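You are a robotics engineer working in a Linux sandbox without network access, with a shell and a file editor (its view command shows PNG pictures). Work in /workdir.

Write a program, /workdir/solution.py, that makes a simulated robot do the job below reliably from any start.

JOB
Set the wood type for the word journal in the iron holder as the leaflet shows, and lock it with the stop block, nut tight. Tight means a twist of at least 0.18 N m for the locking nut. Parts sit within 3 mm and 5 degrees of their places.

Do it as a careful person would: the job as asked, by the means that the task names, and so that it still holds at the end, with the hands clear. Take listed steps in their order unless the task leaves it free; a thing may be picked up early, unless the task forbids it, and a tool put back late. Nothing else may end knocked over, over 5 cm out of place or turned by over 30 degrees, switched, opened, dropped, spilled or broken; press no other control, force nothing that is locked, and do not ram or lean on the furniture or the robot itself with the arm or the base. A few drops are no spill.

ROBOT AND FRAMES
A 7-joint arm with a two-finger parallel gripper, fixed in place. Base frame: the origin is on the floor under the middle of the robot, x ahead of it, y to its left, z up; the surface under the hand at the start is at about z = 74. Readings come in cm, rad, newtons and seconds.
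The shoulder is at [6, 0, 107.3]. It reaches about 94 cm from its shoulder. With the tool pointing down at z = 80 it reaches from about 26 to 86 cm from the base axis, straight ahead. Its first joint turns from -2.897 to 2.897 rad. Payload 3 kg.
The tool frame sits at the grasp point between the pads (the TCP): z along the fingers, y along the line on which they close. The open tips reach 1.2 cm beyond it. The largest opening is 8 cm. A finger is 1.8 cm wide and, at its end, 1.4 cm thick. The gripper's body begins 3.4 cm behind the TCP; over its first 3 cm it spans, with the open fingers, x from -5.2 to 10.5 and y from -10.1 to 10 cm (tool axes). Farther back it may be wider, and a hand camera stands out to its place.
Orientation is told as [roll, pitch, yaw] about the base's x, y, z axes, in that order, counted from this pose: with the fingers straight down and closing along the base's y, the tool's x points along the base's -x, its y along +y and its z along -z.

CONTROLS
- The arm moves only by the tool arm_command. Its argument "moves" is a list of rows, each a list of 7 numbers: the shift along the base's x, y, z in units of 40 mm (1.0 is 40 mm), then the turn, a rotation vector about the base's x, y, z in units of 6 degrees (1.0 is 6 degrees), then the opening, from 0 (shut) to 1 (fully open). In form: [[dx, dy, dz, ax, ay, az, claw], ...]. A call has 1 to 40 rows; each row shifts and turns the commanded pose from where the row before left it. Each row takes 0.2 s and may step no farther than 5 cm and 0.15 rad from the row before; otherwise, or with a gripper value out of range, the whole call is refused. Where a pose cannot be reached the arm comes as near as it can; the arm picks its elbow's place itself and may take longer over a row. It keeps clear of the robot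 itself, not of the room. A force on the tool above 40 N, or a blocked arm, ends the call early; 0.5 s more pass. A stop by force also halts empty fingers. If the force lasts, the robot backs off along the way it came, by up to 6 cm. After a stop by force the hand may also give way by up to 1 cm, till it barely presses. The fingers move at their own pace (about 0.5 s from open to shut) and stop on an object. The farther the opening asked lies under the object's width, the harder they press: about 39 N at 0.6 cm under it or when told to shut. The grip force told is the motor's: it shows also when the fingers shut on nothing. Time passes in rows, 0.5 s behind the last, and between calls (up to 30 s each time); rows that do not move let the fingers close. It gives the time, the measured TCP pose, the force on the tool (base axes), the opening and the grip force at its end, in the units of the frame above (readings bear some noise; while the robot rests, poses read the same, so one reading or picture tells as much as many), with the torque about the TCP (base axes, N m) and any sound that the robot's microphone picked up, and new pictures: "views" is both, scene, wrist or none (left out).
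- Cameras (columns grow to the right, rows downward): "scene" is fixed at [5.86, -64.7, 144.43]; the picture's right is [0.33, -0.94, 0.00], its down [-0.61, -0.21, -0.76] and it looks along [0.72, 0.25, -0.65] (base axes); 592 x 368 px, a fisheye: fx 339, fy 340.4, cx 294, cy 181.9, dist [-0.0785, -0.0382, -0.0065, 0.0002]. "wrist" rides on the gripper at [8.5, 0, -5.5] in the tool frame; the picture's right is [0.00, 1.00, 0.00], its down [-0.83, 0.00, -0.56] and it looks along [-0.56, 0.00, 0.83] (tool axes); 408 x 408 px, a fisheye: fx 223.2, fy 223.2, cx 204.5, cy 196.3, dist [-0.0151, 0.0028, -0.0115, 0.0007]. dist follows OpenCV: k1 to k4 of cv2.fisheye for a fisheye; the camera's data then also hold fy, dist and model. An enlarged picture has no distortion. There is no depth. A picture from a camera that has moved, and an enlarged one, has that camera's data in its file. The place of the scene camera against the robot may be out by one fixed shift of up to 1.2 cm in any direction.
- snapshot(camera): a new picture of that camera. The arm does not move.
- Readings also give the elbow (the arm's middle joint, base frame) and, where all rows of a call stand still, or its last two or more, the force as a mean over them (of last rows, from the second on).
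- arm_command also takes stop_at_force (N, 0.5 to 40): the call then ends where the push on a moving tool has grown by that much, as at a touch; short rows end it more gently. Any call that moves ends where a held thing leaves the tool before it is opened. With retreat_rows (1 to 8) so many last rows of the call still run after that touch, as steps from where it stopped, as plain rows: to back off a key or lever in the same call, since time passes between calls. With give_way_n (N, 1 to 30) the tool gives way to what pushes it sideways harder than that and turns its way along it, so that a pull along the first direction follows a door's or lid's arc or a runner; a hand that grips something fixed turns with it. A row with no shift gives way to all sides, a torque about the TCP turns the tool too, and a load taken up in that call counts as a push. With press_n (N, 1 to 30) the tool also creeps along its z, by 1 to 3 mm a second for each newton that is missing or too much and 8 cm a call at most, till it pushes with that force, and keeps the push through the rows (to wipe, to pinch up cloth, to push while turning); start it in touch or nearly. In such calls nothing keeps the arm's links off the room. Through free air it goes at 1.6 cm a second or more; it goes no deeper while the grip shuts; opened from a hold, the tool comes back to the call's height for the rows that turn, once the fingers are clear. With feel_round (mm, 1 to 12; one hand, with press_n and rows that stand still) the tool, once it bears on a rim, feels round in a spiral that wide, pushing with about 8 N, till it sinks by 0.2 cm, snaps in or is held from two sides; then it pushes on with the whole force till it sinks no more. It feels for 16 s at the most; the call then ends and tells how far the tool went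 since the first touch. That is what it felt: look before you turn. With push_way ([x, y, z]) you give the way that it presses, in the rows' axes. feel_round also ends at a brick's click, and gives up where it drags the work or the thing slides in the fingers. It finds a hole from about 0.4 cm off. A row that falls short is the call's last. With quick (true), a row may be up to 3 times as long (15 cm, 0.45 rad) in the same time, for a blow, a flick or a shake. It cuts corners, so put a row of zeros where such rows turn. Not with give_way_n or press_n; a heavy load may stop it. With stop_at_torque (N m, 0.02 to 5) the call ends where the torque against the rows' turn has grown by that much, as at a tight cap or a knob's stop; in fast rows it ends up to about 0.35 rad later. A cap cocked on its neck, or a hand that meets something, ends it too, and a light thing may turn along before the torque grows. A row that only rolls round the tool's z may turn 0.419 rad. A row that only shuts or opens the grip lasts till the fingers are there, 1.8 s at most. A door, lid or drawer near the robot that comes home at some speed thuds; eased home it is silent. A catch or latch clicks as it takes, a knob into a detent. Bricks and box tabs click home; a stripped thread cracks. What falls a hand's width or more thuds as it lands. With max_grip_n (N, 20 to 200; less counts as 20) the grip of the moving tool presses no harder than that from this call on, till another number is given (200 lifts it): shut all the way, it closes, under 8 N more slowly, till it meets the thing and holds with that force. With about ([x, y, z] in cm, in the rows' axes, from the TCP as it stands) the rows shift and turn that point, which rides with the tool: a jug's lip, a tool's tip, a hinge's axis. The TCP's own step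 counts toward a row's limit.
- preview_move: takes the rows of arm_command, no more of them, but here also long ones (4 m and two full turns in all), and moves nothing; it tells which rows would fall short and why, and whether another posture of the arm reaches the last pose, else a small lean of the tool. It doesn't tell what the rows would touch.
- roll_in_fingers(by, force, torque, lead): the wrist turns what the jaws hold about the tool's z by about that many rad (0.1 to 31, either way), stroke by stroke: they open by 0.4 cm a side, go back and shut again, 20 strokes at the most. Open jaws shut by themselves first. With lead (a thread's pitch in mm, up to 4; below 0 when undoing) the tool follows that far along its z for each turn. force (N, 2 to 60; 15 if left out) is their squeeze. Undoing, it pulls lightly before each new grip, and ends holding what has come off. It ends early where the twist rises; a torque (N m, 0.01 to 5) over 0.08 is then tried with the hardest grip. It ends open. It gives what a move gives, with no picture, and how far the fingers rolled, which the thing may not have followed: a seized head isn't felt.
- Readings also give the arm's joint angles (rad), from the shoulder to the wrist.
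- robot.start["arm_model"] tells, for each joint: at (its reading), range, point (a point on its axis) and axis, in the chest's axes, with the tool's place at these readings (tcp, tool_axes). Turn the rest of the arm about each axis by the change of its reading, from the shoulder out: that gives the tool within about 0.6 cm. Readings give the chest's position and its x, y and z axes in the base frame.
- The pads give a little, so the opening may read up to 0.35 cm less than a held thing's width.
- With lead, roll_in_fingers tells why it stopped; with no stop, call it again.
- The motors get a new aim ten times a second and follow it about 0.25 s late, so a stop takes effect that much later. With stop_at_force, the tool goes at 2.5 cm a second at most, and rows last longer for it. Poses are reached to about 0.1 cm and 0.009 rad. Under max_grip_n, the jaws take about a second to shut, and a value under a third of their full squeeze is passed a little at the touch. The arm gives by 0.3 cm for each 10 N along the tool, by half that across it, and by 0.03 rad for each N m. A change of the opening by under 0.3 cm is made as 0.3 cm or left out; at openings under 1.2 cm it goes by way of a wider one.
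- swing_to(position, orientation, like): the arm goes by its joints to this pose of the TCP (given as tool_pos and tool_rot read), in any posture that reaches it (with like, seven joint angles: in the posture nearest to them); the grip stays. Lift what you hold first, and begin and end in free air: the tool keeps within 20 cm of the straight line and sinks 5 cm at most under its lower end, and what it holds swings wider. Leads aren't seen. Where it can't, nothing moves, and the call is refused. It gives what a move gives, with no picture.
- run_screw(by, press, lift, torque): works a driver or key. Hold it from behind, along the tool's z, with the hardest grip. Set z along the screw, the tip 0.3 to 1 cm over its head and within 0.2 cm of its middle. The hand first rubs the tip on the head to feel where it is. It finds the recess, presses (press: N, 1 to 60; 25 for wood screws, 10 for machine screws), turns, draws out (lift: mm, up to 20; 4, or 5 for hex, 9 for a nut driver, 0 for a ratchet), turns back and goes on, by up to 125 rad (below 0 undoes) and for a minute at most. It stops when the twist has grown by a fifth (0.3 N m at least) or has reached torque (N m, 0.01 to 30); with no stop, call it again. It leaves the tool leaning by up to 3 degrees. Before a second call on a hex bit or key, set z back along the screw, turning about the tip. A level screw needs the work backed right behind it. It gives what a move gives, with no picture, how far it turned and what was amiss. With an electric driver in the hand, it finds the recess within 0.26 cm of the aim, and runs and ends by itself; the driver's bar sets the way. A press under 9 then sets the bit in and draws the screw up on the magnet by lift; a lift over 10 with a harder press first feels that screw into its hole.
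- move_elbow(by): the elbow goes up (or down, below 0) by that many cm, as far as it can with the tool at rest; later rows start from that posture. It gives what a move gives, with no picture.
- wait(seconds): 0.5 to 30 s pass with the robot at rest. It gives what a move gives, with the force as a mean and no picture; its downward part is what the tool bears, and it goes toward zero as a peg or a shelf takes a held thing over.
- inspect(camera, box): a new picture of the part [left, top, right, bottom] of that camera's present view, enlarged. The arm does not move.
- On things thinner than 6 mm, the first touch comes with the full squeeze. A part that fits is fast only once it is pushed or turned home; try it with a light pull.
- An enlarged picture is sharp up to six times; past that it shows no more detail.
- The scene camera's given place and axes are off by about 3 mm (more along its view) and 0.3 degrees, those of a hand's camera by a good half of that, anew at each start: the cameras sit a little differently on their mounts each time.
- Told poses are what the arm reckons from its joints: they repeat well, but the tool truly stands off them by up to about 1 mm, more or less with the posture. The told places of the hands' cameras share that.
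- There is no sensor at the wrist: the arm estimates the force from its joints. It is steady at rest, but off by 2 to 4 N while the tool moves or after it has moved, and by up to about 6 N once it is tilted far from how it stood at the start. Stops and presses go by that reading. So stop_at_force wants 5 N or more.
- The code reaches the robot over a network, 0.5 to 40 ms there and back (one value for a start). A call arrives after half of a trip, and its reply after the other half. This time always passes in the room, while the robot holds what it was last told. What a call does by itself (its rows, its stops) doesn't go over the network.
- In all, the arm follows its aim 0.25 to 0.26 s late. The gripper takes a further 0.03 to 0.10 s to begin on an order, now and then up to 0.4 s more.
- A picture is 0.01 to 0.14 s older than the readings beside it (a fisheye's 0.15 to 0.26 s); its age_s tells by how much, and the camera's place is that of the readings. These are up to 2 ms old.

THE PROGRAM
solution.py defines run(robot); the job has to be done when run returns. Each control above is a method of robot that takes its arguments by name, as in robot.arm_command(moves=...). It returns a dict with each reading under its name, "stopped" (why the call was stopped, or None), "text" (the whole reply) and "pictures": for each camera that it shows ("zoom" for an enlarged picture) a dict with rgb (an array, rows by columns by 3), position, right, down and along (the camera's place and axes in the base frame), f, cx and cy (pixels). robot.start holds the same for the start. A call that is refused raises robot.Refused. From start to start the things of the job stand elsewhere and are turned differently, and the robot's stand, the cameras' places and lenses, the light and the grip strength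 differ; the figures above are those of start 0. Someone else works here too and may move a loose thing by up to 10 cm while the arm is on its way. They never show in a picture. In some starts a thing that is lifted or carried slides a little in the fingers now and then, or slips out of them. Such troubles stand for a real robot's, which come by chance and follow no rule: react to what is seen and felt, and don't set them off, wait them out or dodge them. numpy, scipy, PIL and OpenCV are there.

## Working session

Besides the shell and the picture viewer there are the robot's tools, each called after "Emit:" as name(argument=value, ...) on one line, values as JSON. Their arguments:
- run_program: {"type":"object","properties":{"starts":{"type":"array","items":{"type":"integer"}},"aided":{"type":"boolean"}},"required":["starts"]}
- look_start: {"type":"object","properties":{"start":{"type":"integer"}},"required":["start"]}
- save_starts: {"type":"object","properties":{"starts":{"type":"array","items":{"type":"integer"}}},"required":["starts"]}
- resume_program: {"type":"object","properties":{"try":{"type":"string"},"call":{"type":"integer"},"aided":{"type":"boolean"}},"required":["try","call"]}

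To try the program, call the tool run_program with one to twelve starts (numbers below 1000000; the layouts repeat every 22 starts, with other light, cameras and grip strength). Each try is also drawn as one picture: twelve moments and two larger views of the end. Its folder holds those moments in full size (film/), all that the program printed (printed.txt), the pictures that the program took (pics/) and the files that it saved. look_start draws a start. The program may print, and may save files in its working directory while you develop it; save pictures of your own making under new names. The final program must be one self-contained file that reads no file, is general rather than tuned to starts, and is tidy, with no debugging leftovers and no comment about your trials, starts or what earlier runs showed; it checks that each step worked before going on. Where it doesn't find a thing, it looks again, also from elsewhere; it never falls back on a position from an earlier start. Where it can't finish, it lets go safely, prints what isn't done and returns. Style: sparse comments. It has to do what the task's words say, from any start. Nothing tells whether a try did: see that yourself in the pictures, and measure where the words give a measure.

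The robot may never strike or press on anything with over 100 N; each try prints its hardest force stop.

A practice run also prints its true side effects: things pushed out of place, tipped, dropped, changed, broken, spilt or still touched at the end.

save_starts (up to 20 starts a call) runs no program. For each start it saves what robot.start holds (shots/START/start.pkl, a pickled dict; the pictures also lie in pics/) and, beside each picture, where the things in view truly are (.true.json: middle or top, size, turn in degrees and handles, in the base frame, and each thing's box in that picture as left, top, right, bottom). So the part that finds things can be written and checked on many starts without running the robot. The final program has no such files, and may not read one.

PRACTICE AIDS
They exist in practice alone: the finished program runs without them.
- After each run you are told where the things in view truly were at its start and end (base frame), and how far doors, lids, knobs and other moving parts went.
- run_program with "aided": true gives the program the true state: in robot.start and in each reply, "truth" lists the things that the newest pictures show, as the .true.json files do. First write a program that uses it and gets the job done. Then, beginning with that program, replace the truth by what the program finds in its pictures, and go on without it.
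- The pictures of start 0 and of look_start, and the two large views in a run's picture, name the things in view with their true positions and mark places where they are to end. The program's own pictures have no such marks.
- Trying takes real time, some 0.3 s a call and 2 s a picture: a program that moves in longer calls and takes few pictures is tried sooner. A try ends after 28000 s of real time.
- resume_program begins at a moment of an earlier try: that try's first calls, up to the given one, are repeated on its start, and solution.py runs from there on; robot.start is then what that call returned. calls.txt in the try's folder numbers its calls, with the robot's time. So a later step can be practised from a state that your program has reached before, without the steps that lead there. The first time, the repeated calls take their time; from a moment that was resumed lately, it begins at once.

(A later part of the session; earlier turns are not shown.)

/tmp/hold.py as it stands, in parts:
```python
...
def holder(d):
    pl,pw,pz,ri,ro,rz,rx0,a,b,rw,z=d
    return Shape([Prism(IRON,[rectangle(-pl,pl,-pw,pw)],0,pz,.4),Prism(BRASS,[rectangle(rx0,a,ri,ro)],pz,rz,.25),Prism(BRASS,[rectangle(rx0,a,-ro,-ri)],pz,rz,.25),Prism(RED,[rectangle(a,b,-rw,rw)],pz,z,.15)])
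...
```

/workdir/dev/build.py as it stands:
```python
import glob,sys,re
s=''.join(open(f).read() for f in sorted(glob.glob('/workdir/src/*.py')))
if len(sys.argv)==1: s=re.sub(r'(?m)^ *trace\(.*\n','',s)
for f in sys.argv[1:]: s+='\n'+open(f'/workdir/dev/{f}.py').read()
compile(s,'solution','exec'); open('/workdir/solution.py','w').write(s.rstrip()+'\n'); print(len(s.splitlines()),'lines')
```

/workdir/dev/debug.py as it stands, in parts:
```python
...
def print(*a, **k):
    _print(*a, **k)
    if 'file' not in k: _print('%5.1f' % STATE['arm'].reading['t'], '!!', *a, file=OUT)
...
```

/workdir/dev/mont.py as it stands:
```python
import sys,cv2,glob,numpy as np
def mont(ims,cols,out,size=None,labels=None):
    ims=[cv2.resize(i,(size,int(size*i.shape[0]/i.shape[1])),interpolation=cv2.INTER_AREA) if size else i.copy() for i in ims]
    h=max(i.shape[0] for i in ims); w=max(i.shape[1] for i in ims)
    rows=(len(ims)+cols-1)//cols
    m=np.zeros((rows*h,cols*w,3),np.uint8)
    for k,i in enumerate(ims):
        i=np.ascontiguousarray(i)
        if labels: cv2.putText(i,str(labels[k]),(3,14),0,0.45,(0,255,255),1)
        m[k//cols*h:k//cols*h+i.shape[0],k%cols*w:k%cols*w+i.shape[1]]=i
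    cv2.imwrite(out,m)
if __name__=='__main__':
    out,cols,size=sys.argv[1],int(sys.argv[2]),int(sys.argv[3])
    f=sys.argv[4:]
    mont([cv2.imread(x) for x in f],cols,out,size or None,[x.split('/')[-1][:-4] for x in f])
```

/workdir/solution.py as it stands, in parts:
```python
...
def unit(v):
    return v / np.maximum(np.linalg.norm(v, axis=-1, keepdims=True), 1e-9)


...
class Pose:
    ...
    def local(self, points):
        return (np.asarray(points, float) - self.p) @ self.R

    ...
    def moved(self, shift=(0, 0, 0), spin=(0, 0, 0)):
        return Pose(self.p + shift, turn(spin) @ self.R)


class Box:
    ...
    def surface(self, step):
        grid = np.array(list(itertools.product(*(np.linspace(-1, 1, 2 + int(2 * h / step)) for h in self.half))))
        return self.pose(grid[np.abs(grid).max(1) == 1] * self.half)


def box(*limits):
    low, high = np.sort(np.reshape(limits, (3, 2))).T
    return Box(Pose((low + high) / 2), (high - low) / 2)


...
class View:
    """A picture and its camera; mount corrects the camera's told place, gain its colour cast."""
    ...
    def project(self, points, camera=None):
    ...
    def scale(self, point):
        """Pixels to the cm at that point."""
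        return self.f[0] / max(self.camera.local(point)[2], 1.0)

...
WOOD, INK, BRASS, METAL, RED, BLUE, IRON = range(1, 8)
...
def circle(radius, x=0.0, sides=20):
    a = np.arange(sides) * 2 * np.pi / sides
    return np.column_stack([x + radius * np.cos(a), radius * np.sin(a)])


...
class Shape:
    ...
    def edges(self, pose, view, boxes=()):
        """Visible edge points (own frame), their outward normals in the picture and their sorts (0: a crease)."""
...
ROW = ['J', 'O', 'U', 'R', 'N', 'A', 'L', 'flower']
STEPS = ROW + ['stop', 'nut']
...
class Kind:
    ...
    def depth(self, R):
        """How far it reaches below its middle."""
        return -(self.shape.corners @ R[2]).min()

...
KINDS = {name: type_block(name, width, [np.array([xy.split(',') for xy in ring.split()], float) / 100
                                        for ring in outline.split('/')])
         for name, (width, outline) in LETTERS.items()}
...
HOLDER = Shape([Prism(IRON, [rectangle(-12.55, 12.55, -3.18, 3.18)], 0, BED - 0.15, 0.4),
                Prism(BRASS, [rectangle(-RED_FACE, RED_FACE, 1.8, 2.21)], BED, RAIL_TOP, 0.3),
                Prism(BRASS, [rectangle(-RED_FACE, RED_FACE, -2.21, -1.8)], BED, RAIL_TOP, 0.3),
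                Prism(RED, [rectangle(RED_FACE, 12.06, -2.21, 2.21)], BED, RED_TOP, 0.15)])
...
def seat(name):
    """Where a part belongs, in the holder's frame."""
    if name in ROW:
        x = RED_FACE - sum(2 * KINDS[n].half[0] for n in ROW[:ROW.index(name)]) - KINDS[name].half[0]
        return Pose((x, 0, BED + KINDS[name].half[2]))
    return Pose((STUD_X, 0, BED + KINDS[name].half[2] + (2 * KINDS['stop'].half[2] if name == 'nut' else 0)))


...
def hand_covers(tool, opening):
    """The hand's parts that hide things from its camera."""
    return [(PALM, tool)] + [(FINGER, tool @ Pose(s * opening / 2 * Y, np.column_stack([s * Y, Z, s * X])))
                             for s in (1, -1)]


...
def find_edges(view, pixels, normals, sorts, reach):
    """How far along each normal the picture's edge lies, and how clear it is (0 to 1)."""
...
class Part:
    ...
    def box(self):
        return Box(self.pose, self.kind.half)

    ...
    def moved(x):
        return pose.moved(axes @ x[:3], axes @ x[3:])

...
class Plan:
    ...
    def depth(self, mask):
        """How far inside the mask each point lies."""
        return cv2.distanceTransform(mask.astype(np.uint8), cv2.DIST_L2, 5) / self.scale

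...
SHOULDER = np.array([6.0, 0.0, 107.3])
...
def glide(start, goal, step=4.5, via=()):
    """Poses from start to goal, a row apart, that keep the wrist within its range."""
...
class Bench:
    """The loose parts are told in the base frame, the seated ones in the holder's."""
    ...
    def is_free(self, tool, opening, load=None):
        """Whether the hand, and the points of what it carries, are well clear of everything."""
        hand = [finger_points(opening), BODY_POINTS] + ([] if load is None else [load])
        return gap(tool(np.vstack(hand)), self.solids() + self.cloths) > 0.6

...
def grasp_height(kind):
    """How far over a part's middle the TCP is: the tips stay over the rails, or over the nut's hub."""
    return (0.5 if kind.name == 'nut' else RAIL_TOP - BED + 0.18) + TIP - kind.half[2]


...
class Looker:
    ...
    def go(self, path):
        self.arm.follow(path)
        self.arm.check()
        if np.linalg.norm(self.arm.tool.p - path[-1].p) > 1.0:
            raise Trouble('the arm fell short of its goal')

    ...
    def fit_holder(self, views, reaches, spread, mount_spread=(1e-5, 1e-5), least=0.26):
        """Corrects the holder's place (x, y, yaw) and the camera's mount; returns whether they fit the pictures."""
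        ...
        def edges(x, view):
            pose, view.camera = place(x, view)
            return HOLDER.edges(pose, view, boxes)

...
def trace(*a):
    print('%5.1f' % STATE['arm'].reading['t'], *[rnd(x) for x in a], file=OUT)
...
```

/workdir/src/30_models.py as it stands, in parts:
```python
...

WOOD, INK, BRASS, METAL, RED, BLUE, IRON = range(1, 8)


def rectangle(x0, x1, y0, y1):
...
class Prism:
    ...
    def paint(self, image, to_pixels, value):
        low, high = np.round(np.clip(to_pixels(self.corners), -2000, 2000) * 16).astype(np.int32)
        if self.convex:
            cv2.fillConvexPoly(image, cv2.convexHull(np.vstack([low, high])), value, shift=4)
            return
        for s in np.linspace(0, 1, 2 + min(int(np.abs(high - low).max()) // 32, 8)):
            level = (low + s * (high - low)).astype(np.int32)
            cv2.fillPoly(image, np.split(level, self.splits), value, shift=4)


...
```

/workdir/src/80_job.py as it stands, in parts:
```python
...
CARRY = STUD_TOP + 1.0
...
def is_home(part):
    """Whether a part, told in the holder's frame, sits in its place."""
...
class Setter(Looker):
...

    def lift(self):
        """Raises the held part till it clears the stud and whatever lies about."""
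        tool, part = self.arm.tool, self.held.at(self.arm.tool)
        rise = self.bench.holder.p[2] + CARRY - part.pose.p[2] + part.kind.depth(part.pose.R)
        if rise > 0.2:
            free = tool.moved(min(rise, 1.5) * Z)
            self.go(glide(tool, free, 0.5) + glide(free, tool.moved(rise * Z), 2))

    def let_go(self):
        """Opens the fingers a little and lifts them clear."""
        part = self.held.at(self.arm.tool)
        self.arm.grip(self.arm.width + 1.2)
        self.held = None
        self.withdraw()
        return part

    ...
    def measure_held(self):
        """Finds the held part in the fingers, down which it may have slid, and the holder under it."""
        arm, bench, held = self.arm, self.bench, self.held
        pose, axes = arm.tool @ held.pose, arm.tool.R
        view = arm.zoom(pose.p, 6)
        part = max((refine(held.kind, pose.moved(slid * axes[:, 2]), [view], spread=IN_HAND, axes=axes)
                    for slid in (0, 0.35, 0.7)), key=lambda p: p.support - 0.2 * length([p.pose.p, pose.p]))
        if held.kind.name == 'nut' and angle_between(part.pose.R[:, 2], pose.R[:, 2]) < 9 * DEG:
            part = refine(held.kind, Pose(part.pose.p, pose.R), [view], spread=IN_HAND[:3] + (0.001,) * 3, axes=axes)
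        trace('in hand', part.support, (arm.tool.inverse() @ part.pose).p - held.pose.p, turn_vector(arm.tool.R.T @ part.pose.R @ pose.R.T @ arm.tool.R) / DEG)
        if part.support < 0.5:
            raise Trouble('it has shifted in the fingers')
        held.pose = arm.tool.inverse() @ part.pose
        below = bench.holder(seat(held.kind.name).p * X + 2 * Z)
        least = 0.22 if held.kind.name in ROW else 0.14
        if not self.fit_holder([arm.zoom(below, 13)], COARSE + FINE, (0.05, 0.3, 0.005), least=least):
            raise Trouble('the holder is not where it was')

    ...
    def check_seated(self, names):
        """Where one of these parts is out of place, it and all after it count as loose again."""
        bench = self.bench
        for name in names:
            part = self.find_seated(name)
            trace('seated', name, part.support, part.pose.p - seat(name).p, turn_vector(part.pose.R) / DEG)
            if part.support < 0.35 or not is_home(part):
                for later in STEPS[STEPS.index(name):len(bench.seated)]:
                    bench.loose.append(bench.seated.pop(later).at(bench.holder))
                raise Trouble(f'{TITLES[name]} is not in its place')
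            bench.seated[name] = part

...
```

```bash
cd /workdir; for s in 116 119; do echo == $s; grep -v " saw " runs/028_start$s/trace.txt | sed -n '/seated stop/,$p' | cut -c1-150; done; grep -h "unwind\|preview" runs/028_*/trace.txt | cut -c1-150
```

```text
== 116
614.6 seated stop 0.85 [0.06,-0.04,-0.0] [0.0,0.0,-0.48]
623.2 examined nut 0.85 0.83 0.0 [70.95,3.0,75.66]
623.2 square 0.01 4.16
629.7 hover 0.87 [-0.02,-0.03,-0.02]
634.5 gripped 2.52 34.5 2.56 [0.03,0.0,0.01] [1.2,-2.0,-0.9]
      stopped: stopped in row 6: the held thing left the tool; the commanded pose is now the measured one [1.7, -0.4, -0.2] call 437
638.4 !! While setting the nut: stopped in row 6: the held thing left the tool; the commanded pose is now the measured one.
644.9 holder 0.37 [0.12,0.06] 0.38
646.7 seated J 0.58 [0.05,0.06,0.0] [-0.0,0.0,0.57]
646.7 seated O 0.63 [0.06,0.08,0.0] [0.0,-0.0,1.22]
646.7 seated U 0.67 [0.08,0.08,0.0] [-0.0,0.0,0.85]
646.7 seated R 0.61 [0.07,0.06,0.0] [-0.0,-0.0,0.29]
646.7 seated N 0.69 [0.09,0.05,0.0] [-0.0,-0.0,0.5]
646.7 seated A 0.54 [0.09,0.04,0.0] [-0.0,0.0,0.59]
646.7 seated L 0.54 [0.08,0.03,0.0] [-0.0,0.0,-0.05]
646.7 seated flower 0.34 [0.01,-0.0,0.0] [-0.0,0.0,0.09]
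646.7 !! While recovering: the flower block is not in its place.
650.0 holder 0.37 [0.12,0.05] 0.44
651.6 seated J 0.61 [0.06,0.03,0.0] [-0.0,0.0,0.66]
651.6 seated O 0.63 [0.07,0.06,0.0] [0.0,-0.0,0.76]
651.6 seated U 0.72 [0.08,0.05,0.0] [-0.0,-0.0,0.56]
651.6 seated R 0.61 [0.08,0.03,0.0] [-0.0,-0.0,0.5]
651.6 seated N 0.61 [0.08,0.01,0.0] [-0.0,-0.0,0.49]
651.6 seated A 0.52 [0.09,-0.0,0.0] [-0.0,0.0,0.87]
651.6 seated L 0.56 [0.08,0.01,0.0] [-0.0,0.0,0.26]
651.6 gone nut
657.0 examined flower 0.84 0.73 0.0 [62.5,24.38,77.25]
663.4 examined stop 0.79 0.79 3.63 [62.58,27.73,76.91]
669.4 examined nut 0.72 0.59 0.0 [69.29,15.59,75.65]
669.4 square 0.04 4.16
675.5 hover 0.87 [0.04,0.01,-0.01]
680.3 gripped 2.52 34.0 2.56 [0.08,-0.05,-0.03] [1.5,-1.5,-0.6]
684.8 in hand 0.89 [-0.03,0.04,-0.02] [0.0,-0.0,-0.0]
684.8 holder 0.11 [0.0,-0.07] 0.02
684.8 !! While setting the nut: the holder is not where it was.
692.1 put [0.01,-0.05,0.06] [2.3,-0.7,-1.6] None [23.98,-6.44,1.65]
698.2 holder 0.36 [0.13,0.05] 0.41
700.0 seated J 0.57 [0.08,0.06,0.0] [-0.0,0.0,0.51]
700.0 seated O 0.63 [0.09,0.08,0.0] [0.0,-0.0,1.17]
700.0 seated U 0.63 [0.09,0.09,0.0] [-0.0,-0.0,0.77]
700.0 seated R 0.62 [0.09,0.07,0.0] [-0.0,-0.0,0.38]
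700.0 seated N 0.62 [0.09,0.05,0.0] [-0.0,-0.0,0.47]
700.0 seated A 0.55 [0.1,0.04,0.0] [-0.0,0.0,0.68]
700.0 seated L 0.54 [0.09,0.03,0.0] [-0.0,0.0,0.12]
700.0 seated flower 0.37 [-0.02,-0.02,0.0] [0.0,0.0,2.15]
700.0 seated stop 0.89 [-0.01,0.05,-0.19] [3.54,0.83,-0.58]
706.4 examined nut 0.85 0.89 2.76 [56.06,-5.61,75.53]
706.4 square 0.04 4.16
710.3 hover 0.9 [-0.06,0.01,0.11]
715.1 gripped 0.0 26.3 2.56 [0.04,-0.06,-0.02] [3.1,-0.7,-0.4]
716.2 !! While setting the nut: the fingers did not get it.
722.3 holder 0.36 [0.11,0.06] 0.42
724.1 seated J 0.58 [0.08,0.05,0.0] [-0.0,0.0,0.6]
724.1 seated O 0.63 [0.1,0.07,0.0] [0.0,-0.0,1.29]
724.1 seated U 0.62 [0.1,0.06,0.0] [0.0,-0.0,0.7]
724.1 seated R 0.61 [0.1,0.04,0.0] [-0.0,-0.0,0.25]
724.1 seated N 0.61 [0.11,0.03,0.0] [-0.0,-0.0,0.55]
724.1 seated A 0.54 [0.11,0.01,0.0] [-0.0,0.0,0.51]
724.1 seated L 0.55 [0.1,0.01,0.0] [-0.0,0.0,-0.01]
724.1 seated flower 0.41 [-0.04,-0.05,0.0] [0.0,0.0,-1.28]
724.1 seated stop 0.9 [-0.01,0.02,-0.19] [3.54,0.83,-0.64]
732.6 examined nut 0.79 0.77 4.35 [62.36,-9.38,75.53]
732.6 square 0.1 4.16
737.6 hover 0.85 [-0.03,0.1,0.08]
742.4 gripped 2.37 34.2 2.56 [-0.02,-0.01,0.01] [3.4,-1.5,0.0]
747.9 in hand 0.89 [0.05,0.03,0.03] [0.0,-0.0,0.0]
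747.9 holder 0.4 [-0.0,0.02] 0.0
755.2 down [-0.01,-0.01,0.42] [1.1,-0.3,-0.4] True
756.9 down [-0.01,-0.01,0.09] [2.2,-0.8,-1.9] True
818.5 rolled 0.65 19.02 3.74 None
889.0 rolled 0.2 18.85 3.77 None
      stopped: the twist at the wrist rose to the torque asked for [0.2, -0.5, 0.1] call 591
909.7 rolled 0.03 0.04 3.77 the twist at the wrist rose to the torque asked for
      stopped: the twist at the wrist rose to the torque asked for [2.1, -0.4, -1.1] call 593
921.9 rolled 0.06 0.02 3.77 the twist at the wrist rose to the torque asked for
925.3 seated nut 0.88 [0.02,-0.14,0.0] [-0.0,0.0,-0.44]
926.9 !! The type is set and locked.
calls 598 pics 209 real 1399
joints [2.3,-0.15,-0.46,-1.28,0.72,-0.99,0.13,-3.33,106.61] [926.9,1.21,1.38,0.28,2.93,1.16,1.49,2.01,139.9]
== 119
428.2 seated stop 0.79 [0.01,-0.03,-0.0] [-0.0,0.0,0.54]
435.2 examined nut 0.88 0.93 52.57 [77.33,-4.11,75.01]
435.2 shift nut 2.82 4.16 [0.0,-0.06,-1.0]
441.2 hover 0.81 [0.01,0.01,0.03]
445.9 gripped 2.32 31.6 2.56 [-0.0,-0.04,0.05] [0.7,0.1,-0.3]
455.4 put [0.01,-0.06,0.02] [-1.5,0.4,0.2] None [-23.38,-6.55,2.4]
466.0 examined nut 0.85 0.88 1.44 [55.93,17.2,75.55]
466.0 square 0.01 4.16
470.6 hover 0.92 [-0.01,-0.01,0.06]
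475.5 gripped 2.36 31.8 2.56 [0.03,-0.03,0.06] [1.0,-0.2,0.5]
479.5 in hand 0.9 [-0.03,0.03,0.03] [0.0,0.0,0.0]
479.5 holder 0.09 [0.01,-0.0] 0.01
479.5 !! While setting the nut: the holder is not where it was.
485.7 put [0.03,0.06,0.05] [-0.1,0.5,-0.9] None [-23.98,-6.43,1.79]
492.2 holder 0.4 [0.07,0.02] 0.01
493.9 seated J 0.54 [-0.11,-0.12,0.0] [0.0,0.0,0.22]
493.9 seated O 0.74 [-0.05,-0.05,0.0] [0.0,0.0,0.94]
493.9 seated U 0.82 [-0.02,-0.07,0.0] [-0.0,0.0,0.2]
493.9 seated R 0.71 [-0.0,-0.08,0.0] [-0.0,-0.0,-0.11]
493.9 seated N 0.84 [0.01,-0.05,-0.0] [0.0,-0.0,0.04]
493.9 seated A 0.88 [0.03,-0.05,-0.0] [0.0,0.0,0.06]
493.9 seated L 0.78 [0.05,-0.03,0.0] [-0.0,0.0,-0.2]
493.9 seated flower 0.44 [0.06,-0.09,0.0] [0.0,0.0,-0.3]
493.9 seated stop 0.9 [-0.07,-0.11,-0.0] [0.0,0.0,0.11]
500.0 examined nut 0.84 0.82 0.0 [55.99,17.46,75.65]
500.0 square 0.01 4.16
504.6 hover 0.92 [0.01,-0.0,-0.03]
509.4 gripped 2.51 32.1 2.56 [0.01,0.04,-0.03] [-0.1,-0.2,0.4]
513.3 in hand 0.9 [-0.02,0.03,0.06] [0.0,-0.0,-0.0]
513.3 holder 0.07 [0.01,0.01] 0.0
513.3 !! While setting the nut: the holder is not where it was.
519.7 put [0.02,0.01,-0.05] [0.8,1.1,0.3] None [-24.05,-6.39,1.73]
526.2 holder 0.39 [0.03,0.0] 0.01
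528.0 seated J 0.58 [-0.1,-0.09,0.0] [0.0,0.0,0.01]
528.0 seated O 0.68 [-0.07,-0.02,0.0] [0.0,-0.0,0.76]
528.0 seated U 0.74 [-0.04,-0.02,0.0] [-0.0,0.0,0.2]
528.0 seated R 0.68 [-0.01,-0.04,0.0] [-0.0,-0.0,-0.04]
528.0 seated N 0.8 [0.0,0.0,-0.0] [0.0,-0.0,0.11]
528.0 seated A 0.74 [0.02,-0.0,0.0] [0.0,0.0,0.04]
528.0 seated L 0.81 [0.04,0.01,0.0] [0.0,0.0,-0.1]
528.0 seated flower 0.48 [0.04,-0.05,0.0] [-0.0,0.0,0.07]
528.0 seated stop 0.89 [-0.07,-0.06,-0.0] [0.0,0.0,0.06]
533.9 examined nut 0.85 0.9 1.39 [56.08,17.52,75.52]
533.9 square 0.02 4.16
538.6 hover 0.91 [-0.05,0.01,0.06]
543.4 gripped 2.51 32.2 2.56 [0.02,0.01,-0.02] [0.7,0.3,0.3]
547.2 in hand 0.9 [-0.08,-0.01,0.05] [0.0,0.0,0.0]
547.2 holder 0.24 [-0.0,0.02] 0.01
554.7 down [-0.08,-0.02,0.02] [0.6,0.7,0.2] True
616.2 rolled 0.29 19.55 3.76 None
      stopped: the twist at the wrist rose to the torque asked for [-0.2, -0.9, -0.9] call 440
694.3 rolled 0.04 18.27 3.69 the twist at the wrist rose to the torque asked for
      stopped: the twist at the wrist rose to the torque asked for [0.4, -0.9, -0.1] call 442
740.9 rolled 0.17 5.27 3.76 the twist at the wrist rose to the torque asked for
744.3 seated nut 0.84 [0.03,-0.2,-0.0] [-0.0,0.0,-0.4]
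745.9 !! The type is set and locked.
calls 447 pics 154 real 1204
joints [2.3,-0.77,-0.3,-0.96,0.96,-0.65,0.08,-2.82,112.6] [745.9,0.98,1.16,0.97,2.52,0.79,1.62,2.04,139.89]
397.4 unwind [2.75,-0.62,-2.02,2.01,-1.1,0.53,-2.41]
```

```bash
cd /workdir && cat dev/pics.py; python3 - <<'E'
import pickle,numpy as np,cv2
ims=[]
for run,tags in (('028_start119',('479','480','513','547')),('028_start116',('685','748'))):
    L=pickle.load(open(f'/workdir/runs/{run}/log.pkl','rb'))
    for t in tags:
        z=[p for p in L if p['tag']==t]
        if z: ims.append(cv2.resize(z[-1]['rgb'],(420,420))); print(run,t,len(z),z[-1]['rgb'].shape)
while len(ims)%3: ims.append(ims[0]*0)
cv2.imwrite('/tmp/a.png',np.vstack([np.hstack(ims[i:i+3]) for i in range(0,len(ims),3)])[...,::-1])
E
```

```text
import sys,pickle
sys.path.insert(0,'/workdir/dev')
from mont import mont
# pics.py run t0 t1 [cols size]
run,t0,t1=sys.argv[1],float(sys.argv[2]),float(sys.argv[3])
cols,size=(int(sys.argv[4]),int(sys.argv[5])) if len(sys.argv)>4 else (5,300)
L=[(i,z) for i,z in enumerate(pickle.load(open(f'/workdir/runs/{run}/log.pkl','rb'))) if t0<=float(z['tag'])<=t1]
mont([z['rgb'][...,::-1] for i,z in L][:40],cols,'/tmp/a.png',size,[f"{i} t{z['tag']}" for i,z in L])
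028_start119 480 2 (408, 408, 3)
028_start119 513 2 (408, 408, 3)
028_start119 547 2 (408, 408, 3)
028_start116 685 2 (408, 408, 3)
028_start116 748 2 (408, 408, 3)
```

View /tmp/a.png

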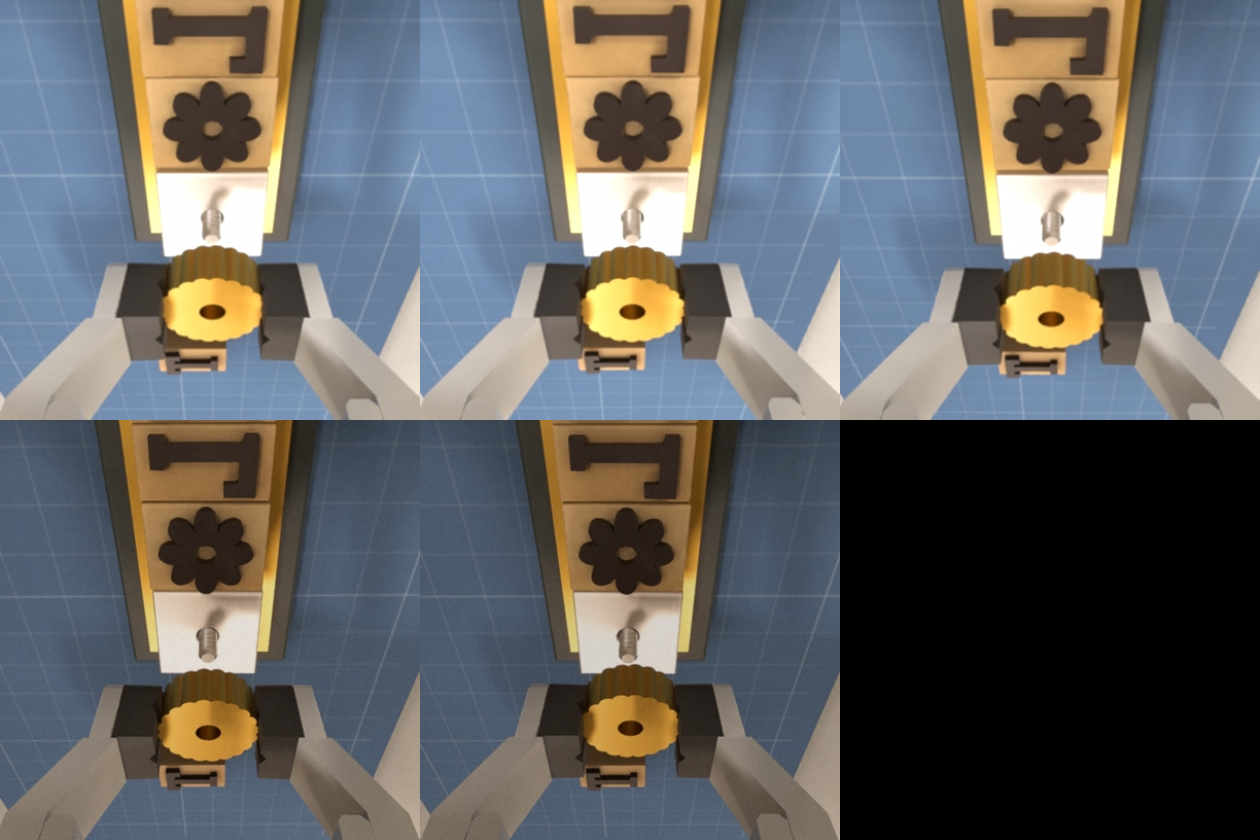

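```bash
cd /workdir && python3 dev/build.py >/dev/null && cat > /tmp/h.py <<'E'
import pickle,numpy as np,cv2,sys
sys.path.insert(0,'/workdir')
from solution import *
ims=[]
for run,tags in (('028_start119',('480','513','547')),('028_start116',('685','748'))):
    L=pickle.load(open(f'/workdir/runs/{run}/log.pkl','rb'))
    for t in tags:
        z=[p for p in L if p['tag']==t][-1]
        tool=Pose(*z['pose']); holder=Pose(*z['holder'])
        v=View(z,Pose(*z['mount']),z['gain'],hand_covers(tool,z['width']))
        boxes=[Part(KINDS[n],holder@seat(n)).box for n in STEPS[:-1]]
        pts,nor,sorts=HOLDER.edges(holder,v,boxes)
        at=v.project(holder(pts)); off,clear=find_edges(v,at,nor,sorts,0.12*v.scale(holder.p))
        im=cv2.resize(z['rgb'],None,fx=1.3,fy=1.3)
        for a,s,o,c,n in zip(at,sorts,off,clear,nor):
            cv2.circle(im,tuple((a*1.3).astype(int)),2,{BRASS:(255,0,0),IRON:(0,255,0),0:(0,0,255)}.get(s,(255,255,255)),-1)
        b=sorts==BRASS
        print(run,t,b.sum(),np.round(off[b]/v.scale(holder.p),2)[:60:3],np.round(clear[b],1)[:60:3])
        ims.append(im)
while len(ims)%3: ims.append(ims[0]*0)
cv2.imwrite('/tmp/a.png',np.vstack([np.hstack(ims[i:i+3]) for i in range(0,len(ims),3)])[...,::-1])
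E
python3 /tmp/h.py
```

```text
028_start119 480 14 [0.02 0.03 0.03 0.06 0.06] [1.  1.  0.8 1.  1. ]
028_start119 513 11 [0.04 0.04 0.04 0.06] [1.  0.9 0.9 1. ]
028_start119 547 15 [0.02 0.03 0.03 0.06 0.06] [1.  1.  0.8 1.  1. ]
028_start116 685 21 [ 0.02  0.02  0.03  0.05  0.02 -0.    0.06] [1.  1.  1.  1.  0.5 0.5 1. ]
028_start116 748 19 [ 0.02  0.02  0.03 -0.02  0.06 -0.   -0.02] [1.  1.  1.  1.  1.  0.4 1. ]
```

View /tmp/a.png

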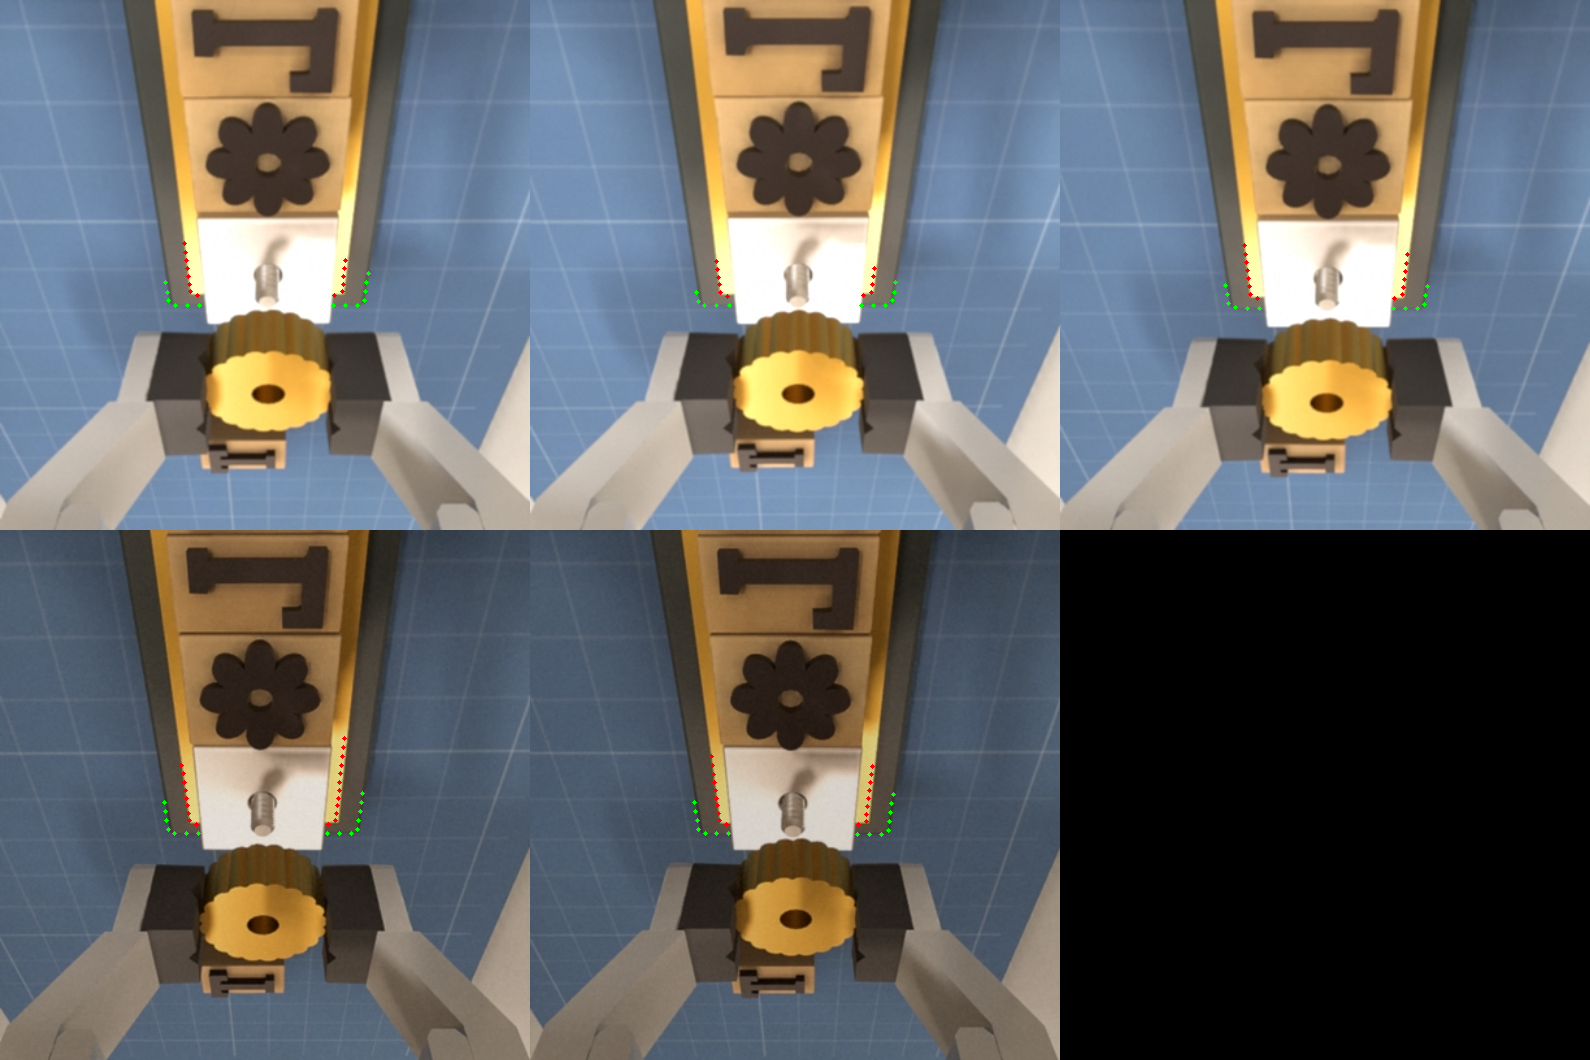

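```bash
cd /workdir && cp solution.py /tmp/old_solution.py && python3 - <<'E'
f='/workdir/src/30_models.py'; s=open(f).read()
a=s[s.index("        low, high = np.round(np.clip(to_pixels"):s.index("        for s in np.linspace(0, 1, 2 + min")]
b='''        corners = to_pixels(self.corners)
        if self.convex:
            # Where it runs out past the camera, the points along its edges stand in for its corners.
            points = corners.reshape(-1, 2) if np.abs(corners).max() < FAR_OUT else to_pixels(self.points)
            points = np.round(points[np.abs(points).max(1) < FAR_OUT] * 16).astype(np.int32)
            if len(points):
                cv2.fillConvexPoly(image, cv2.convexHull(points), value, shift=4)
            return
        low, high = np.round(np.clip(corners, -FAR_OUT, FAR_OUT) * 16).astype(np.int32)
'''
s=s.replace(a,b).replace("WOOD, INK, BRASS, METAL, RED, BLUE, IRON = range(1, 8)\n","WOOD, INK, BRASS, METAL, RED, BLUE, IRON = range(1, 8)\nFAR_OUT = 4000\n")
open(f,'w').write(s)
E
python3 dev/build.py && python3 /tmp/h.py && cat > /tmp/cmp.py <<'E'
import pickle,numpy as np,sys,glob,re,importlib
from multiprocessing import Pool
sys.path[:0]=['/workdir','/tmp']
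import solution as N, old_solution as O
def one(d):
    L=pickle.load(open(d+'/log.pkl','rb')); T=open(d+'/trace.txt').read().splitlines(); out=[]; seated=0
    for i,l in enumerate(T):
        m=re.match(r'\s*([\d.]+) seated (\w+)',l)
        if m: seated=max(seated,N.STEPS.index(m.group(2))+1)
        m=re.match(r'\s*([\d.]+) in hand',l)
        if not m or ' holder ' not in T[i+1]: continue
        zs=[p for p in L if abs(float(p['tag'])-float(m.group(1)))<0.6]
        if len(zs)<2: continue
        z=zs[-1]; row=[seated]
        for M in (O,N):
            s=M.Looker.__new__(M.Looker); s.bench=M.Bench(); s.held=None
            class A: pass
            s.arm=A(); s.arm.mount=M.Pose(*z['mount']); tool=M.Pose(*z['pose']); s.arm.tool=tool
            h=M.Pose(*z['holder']); s.bench.holder=h
            s.bench.seated={n:M.Part(M.KINDS[n],M.seat(n)) for n in M.STEPS[:seated]}
            k=M.KINDS[M.STEPS[seated]]
            s.held=M.Part(k,M.Pose((0,0,M.grasp_height(k)),M.DOWN))
            v=M.View(z,s.arm.mount,z['gain'],M.hand_covers(tool,z['width']))
            fit=0
            for least in np.arange(0.9,0,-0.05):
                s.bench.holder=h
                if s.fit_holder([v],M.COARSE+M.FINE,(0.05,0.3,0.005),least=least): fit=least; break
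            row+=[fit,*h.local(s.bench.holder(M.seat(k.name).p))[:2]-M.seat(k.name).p[:2]]
        out.append(row)
    return out
if __name__=='__main__':
    R=np.array(sum(Pool(8).map(one,sorted(glob.glob('/workdir/runs/02[78]_*'))),[]))
    np.set_printoptions(precision=3,suppress=True,linewidth=160)
    for k in range(10):
        r=R[R[:,0]==k]; print(N.STEPS[k],len(r),'fit old min/med',r[:,1].min().round(2),np.median(r[:,1]).round(2),'new',r[:,4].min().round(2),np.median(r[:,4]).round(2),'shift sd old',r[:,2:4].std(0),'new',r[:,5:7].std(0),'max diff',np.abs(r[:,2:4]-r[:,5:7]).max(0))
E
time python3 /tmp/cmp.py
```

```text
1755 lines
028_start119 480 56 [ 0.01  0.01  0.01  0.01  0.01  0.01  0.02  0.03  0.03 -0.06  0.06  0.06
  0.06  0.06  0.03  0.03  0.03  0.04  0.04] [1. 1. 1. 1. 1. 1. 1. 1. 1. 0. 1. 1. 1. 1. 1. 1. 1. 1. 1.]
028_start119 513 56 [ 0.01  0.01  0.01  0.01  0.01  0.01  0.02  0.04  0.04 -0.06  0.06  0.06
  0.06  0.04  0.03  0.03  0.03  0.04  0.04] [1. 1. 1. 1. 1. 1. 1. 1. 1. 0. 1. 1. 1. 1. 1. 1. 1. 1. 1.]
028_start119 547 56 [ 0.02  0.01  0.01  0.01  0.01  0.01  0.02  0.03  0.03 -0.06  0.06  0.06
  0.06  0.04  0.03  0.02  0.02  0.04  0.04] [1. 1. 1. 1. 1. 1. 1. 1. 1. 0. 1. 1. 1. 1. 1. 1. 1. 1. 1.]
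028_start116 685 56 [ 0.05  0.04  0.03  0.03  0.03  0.02  0.02  0.02  0.02 -0.02  0.06 -0.
 -0.   -0.01  0.04  0.04  0.03  0.04  0.04] [1.  1.  1.  1.  1.  1.  1.  1.  1.  1.  1.  0.5 0.5 1.  1.  1.  1.  1.
 1. ]
028_start116 748 58 [ 0.05  0.04  0.03  0.03  0.02  0.01  0.02  0.02  0.02  0.01  0.06 -0.
 -0.    0.06  0.05  0.04  0.04  0.03  0.04 -0.02] [1.  1.  1.  1.  1.  1.  1.  1.  1.  1.  1.  0.6 0.4 1.  1.  1.  1.  1.
 1.  1. ]
J 22 fit old min/med 0.4 0.65 new 0.35 0.67 shift sd old [0.019 0.032] new [0.019 0.034] max diff [0.001 0.018]
O 22 fit old min/med 0.45 0.67 new 0.45 0.67 shift sd old [0.019 0.034] new [0.019 0.034] max diff [0. 0.]
U 21 fit old min/med 0.5 0.7 new 0.5 0.7 shift sd old [0.02  0.029] new [0.02  0.029] max diff [0. 0.]
R 21 fit old min/med 0.45 0.75 new 0.45 0.75 shift sd old [0.003 0.04 ] new [0.003 0.04 ] max diff [0. 0.]
N 21 fit old min/med 0.35 0.65 new 0.35 0.65 shift sd old [0.008 0.029] new [0.008 0.029] max diff [0. 0.]
A 24 fit old min/med 0.3 0.62 new 0.3 0.62 shift sd old [0.002 0.032] new [0.002 0.032] max diff [0. 0.]
L 23 fit old min/med 0.35 0.6 new 0.35 0.6 shift sd old [0.001 0.031] new [0.001 0.031] max diff [0. 0.]
flower 21 fit old min/med 0.4 0.65 new 0.4 0.65 shift sd old [0.   0.03] new [0.   0.03] max diff [0. 0.]
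stop 21 fit old min/med 0.25 0.5 new 0.4 0.6 shift sd old [0.001 0.037] new [0.001 0.036] max diff [0.002 0.044]
nut 24 fit old min/med 0.0 0.35 new 0.35 0.65 shift sd old [0.007 0.043] new [0.006 0.041] max diff [0.009 0.116]
real	0m39.835s
user	1m11.075s
sys	0m2.112s
```

View /tmp/a.png

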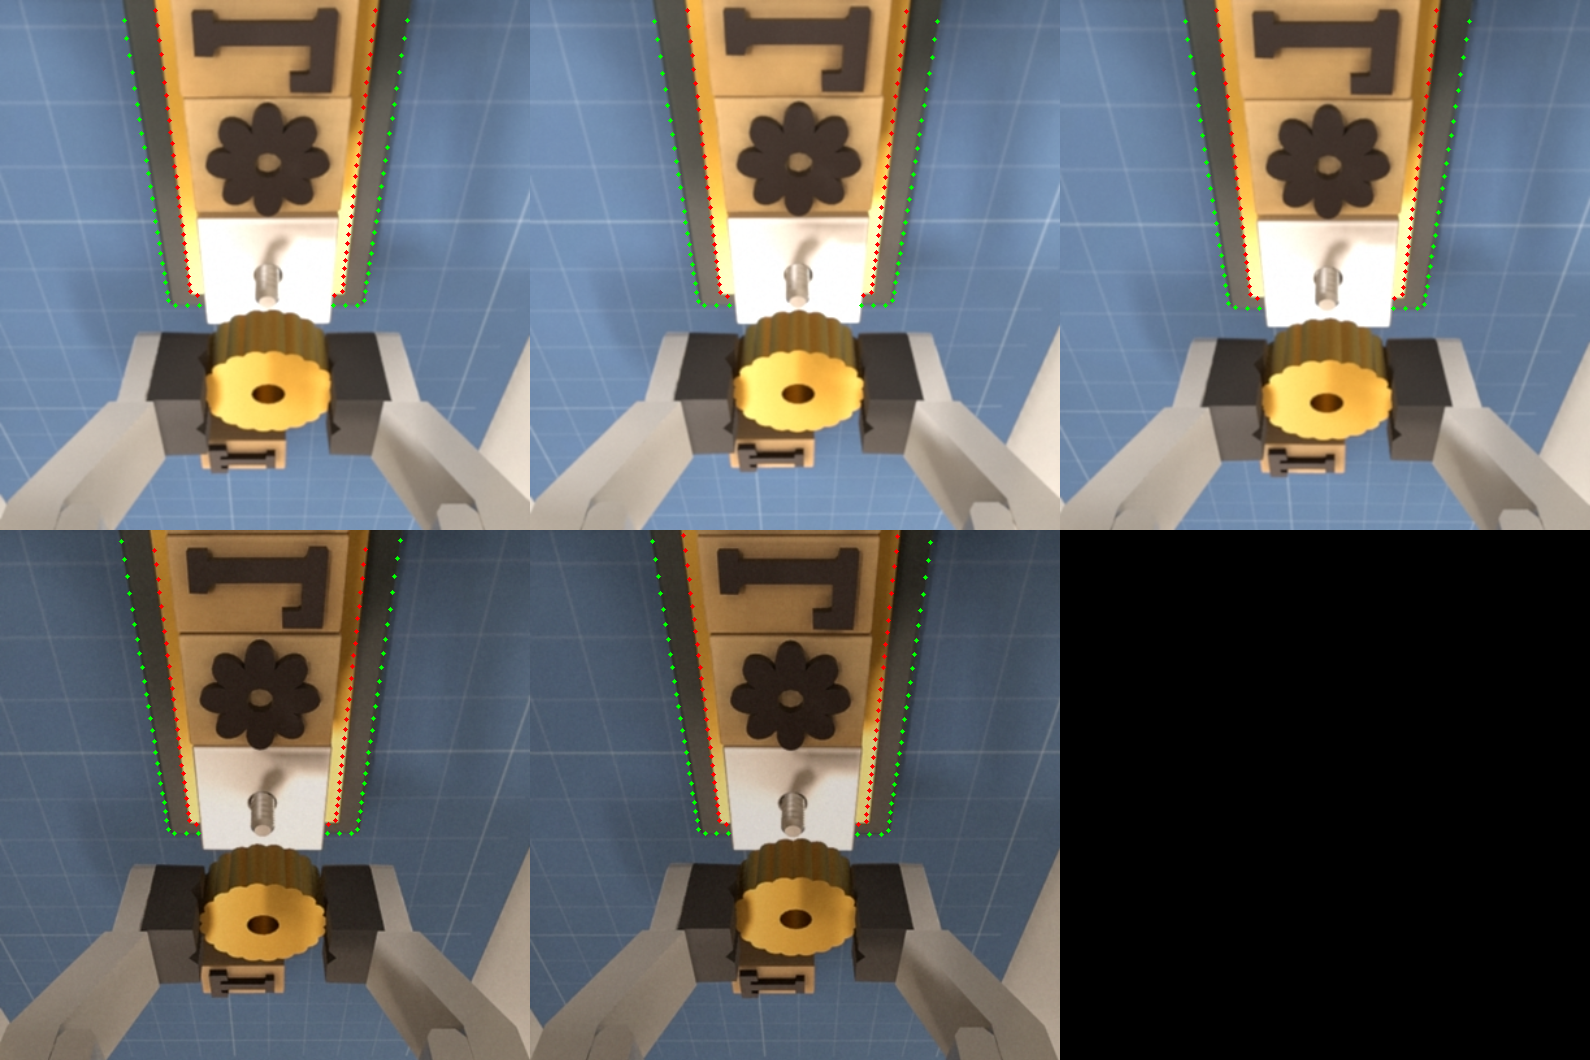

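```bash
cd /workdir && cat > dev/ed.py <<'E'
import glob
def sub(a,b):
    files=sorted(glob.glob('/workdir/src/*.py'))
    hits=[f for f in files if a in open(f).read()]
    assert len(hits)==1 and open(hits[0]).read().count(a)==1,(a,hits)
    s=open(hits[0]).read(); open(hits[0],'w').write(s.replace(a,b))
E
python3 - <<'E'
import sys; sys.path.insert(0,'/workdir/dev')
from ed import sub
sub('''        least = 0.22 if held.kind.name in ROW else 0.14
''','')
sub("(0.05, 0.3, 0.005), least=least):","(0.05, 0.3, 0.005), least=0.2):")
sub("if part.support < 0.35 or not is_home(part):","if part.support < 0.28 or not is_home(part):")
s=open('/workdir/src/80_job.py').read()
a=s[s.index("    def lift(self):"):s.index("    def let_go(self):")]
sub(a,'''    def lift(self):
        """Raises the held part till it clears the stud and whatever lies about; a far stretched arm draws in."""
        arm, tool, part = self.arm, self.arm.tool, self.held.at(self.arm.tool)
        rise = self.bench.holder.p[2] + CARRY - part.pose.p[2] + part.kind.depth(part.pose.R)
        if rise < 0.2:
            return
        free, top, out = tool.moved(min(rise, 1.5) * Z), tool.moved(rise * Z), (tool.p - SHOULDER) * [1, 1, 0]
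        path = glide(free, top.moved(-np.clip(np.linalg.norm(out) - 76, 0, 6) * unit(out)), 2)
        if not all(self.bench.is_free(pose, arm.width, self.held.box.surface(1.0)) for pose in path):
            path = glide(free, top, 2)
        trace('lift', np.linalg.norm(out), path[-1].p - tool.p)
        self.go(glide(tool, free, 0.5) + path)

''')
E
python3 dev/build.py >/dev/null; cat > /tmp/cov.py <<'E'
import pickle,numpy as np,sys
sys.path[:0]=['/workdir','/tmp']
import solution as N, old_solution as O
L=pickle.load(open('/workdir/runs/028_start116/log.pkl','rb')); d=[]
for z in L:
    h=[M.View(z,M.Pose(*z['mount']),z['gain'],M.hand_covers(M.Pose(*z['pose']),z['width'])).hidden>0 for M in (O,N)]
    d.append([(h[0]&~h[1]).mean(),(h[1]&~h[0]).mean(),h[0].mean()])
d=np.array(d); print(d.max(0),d.mean(0))
E
python3 /tmp/cov.py; python3 dev/build.py debug
```

```text
[0.         0.         0.46607074] [0.         0.         0.05267584]
1824 lines
```

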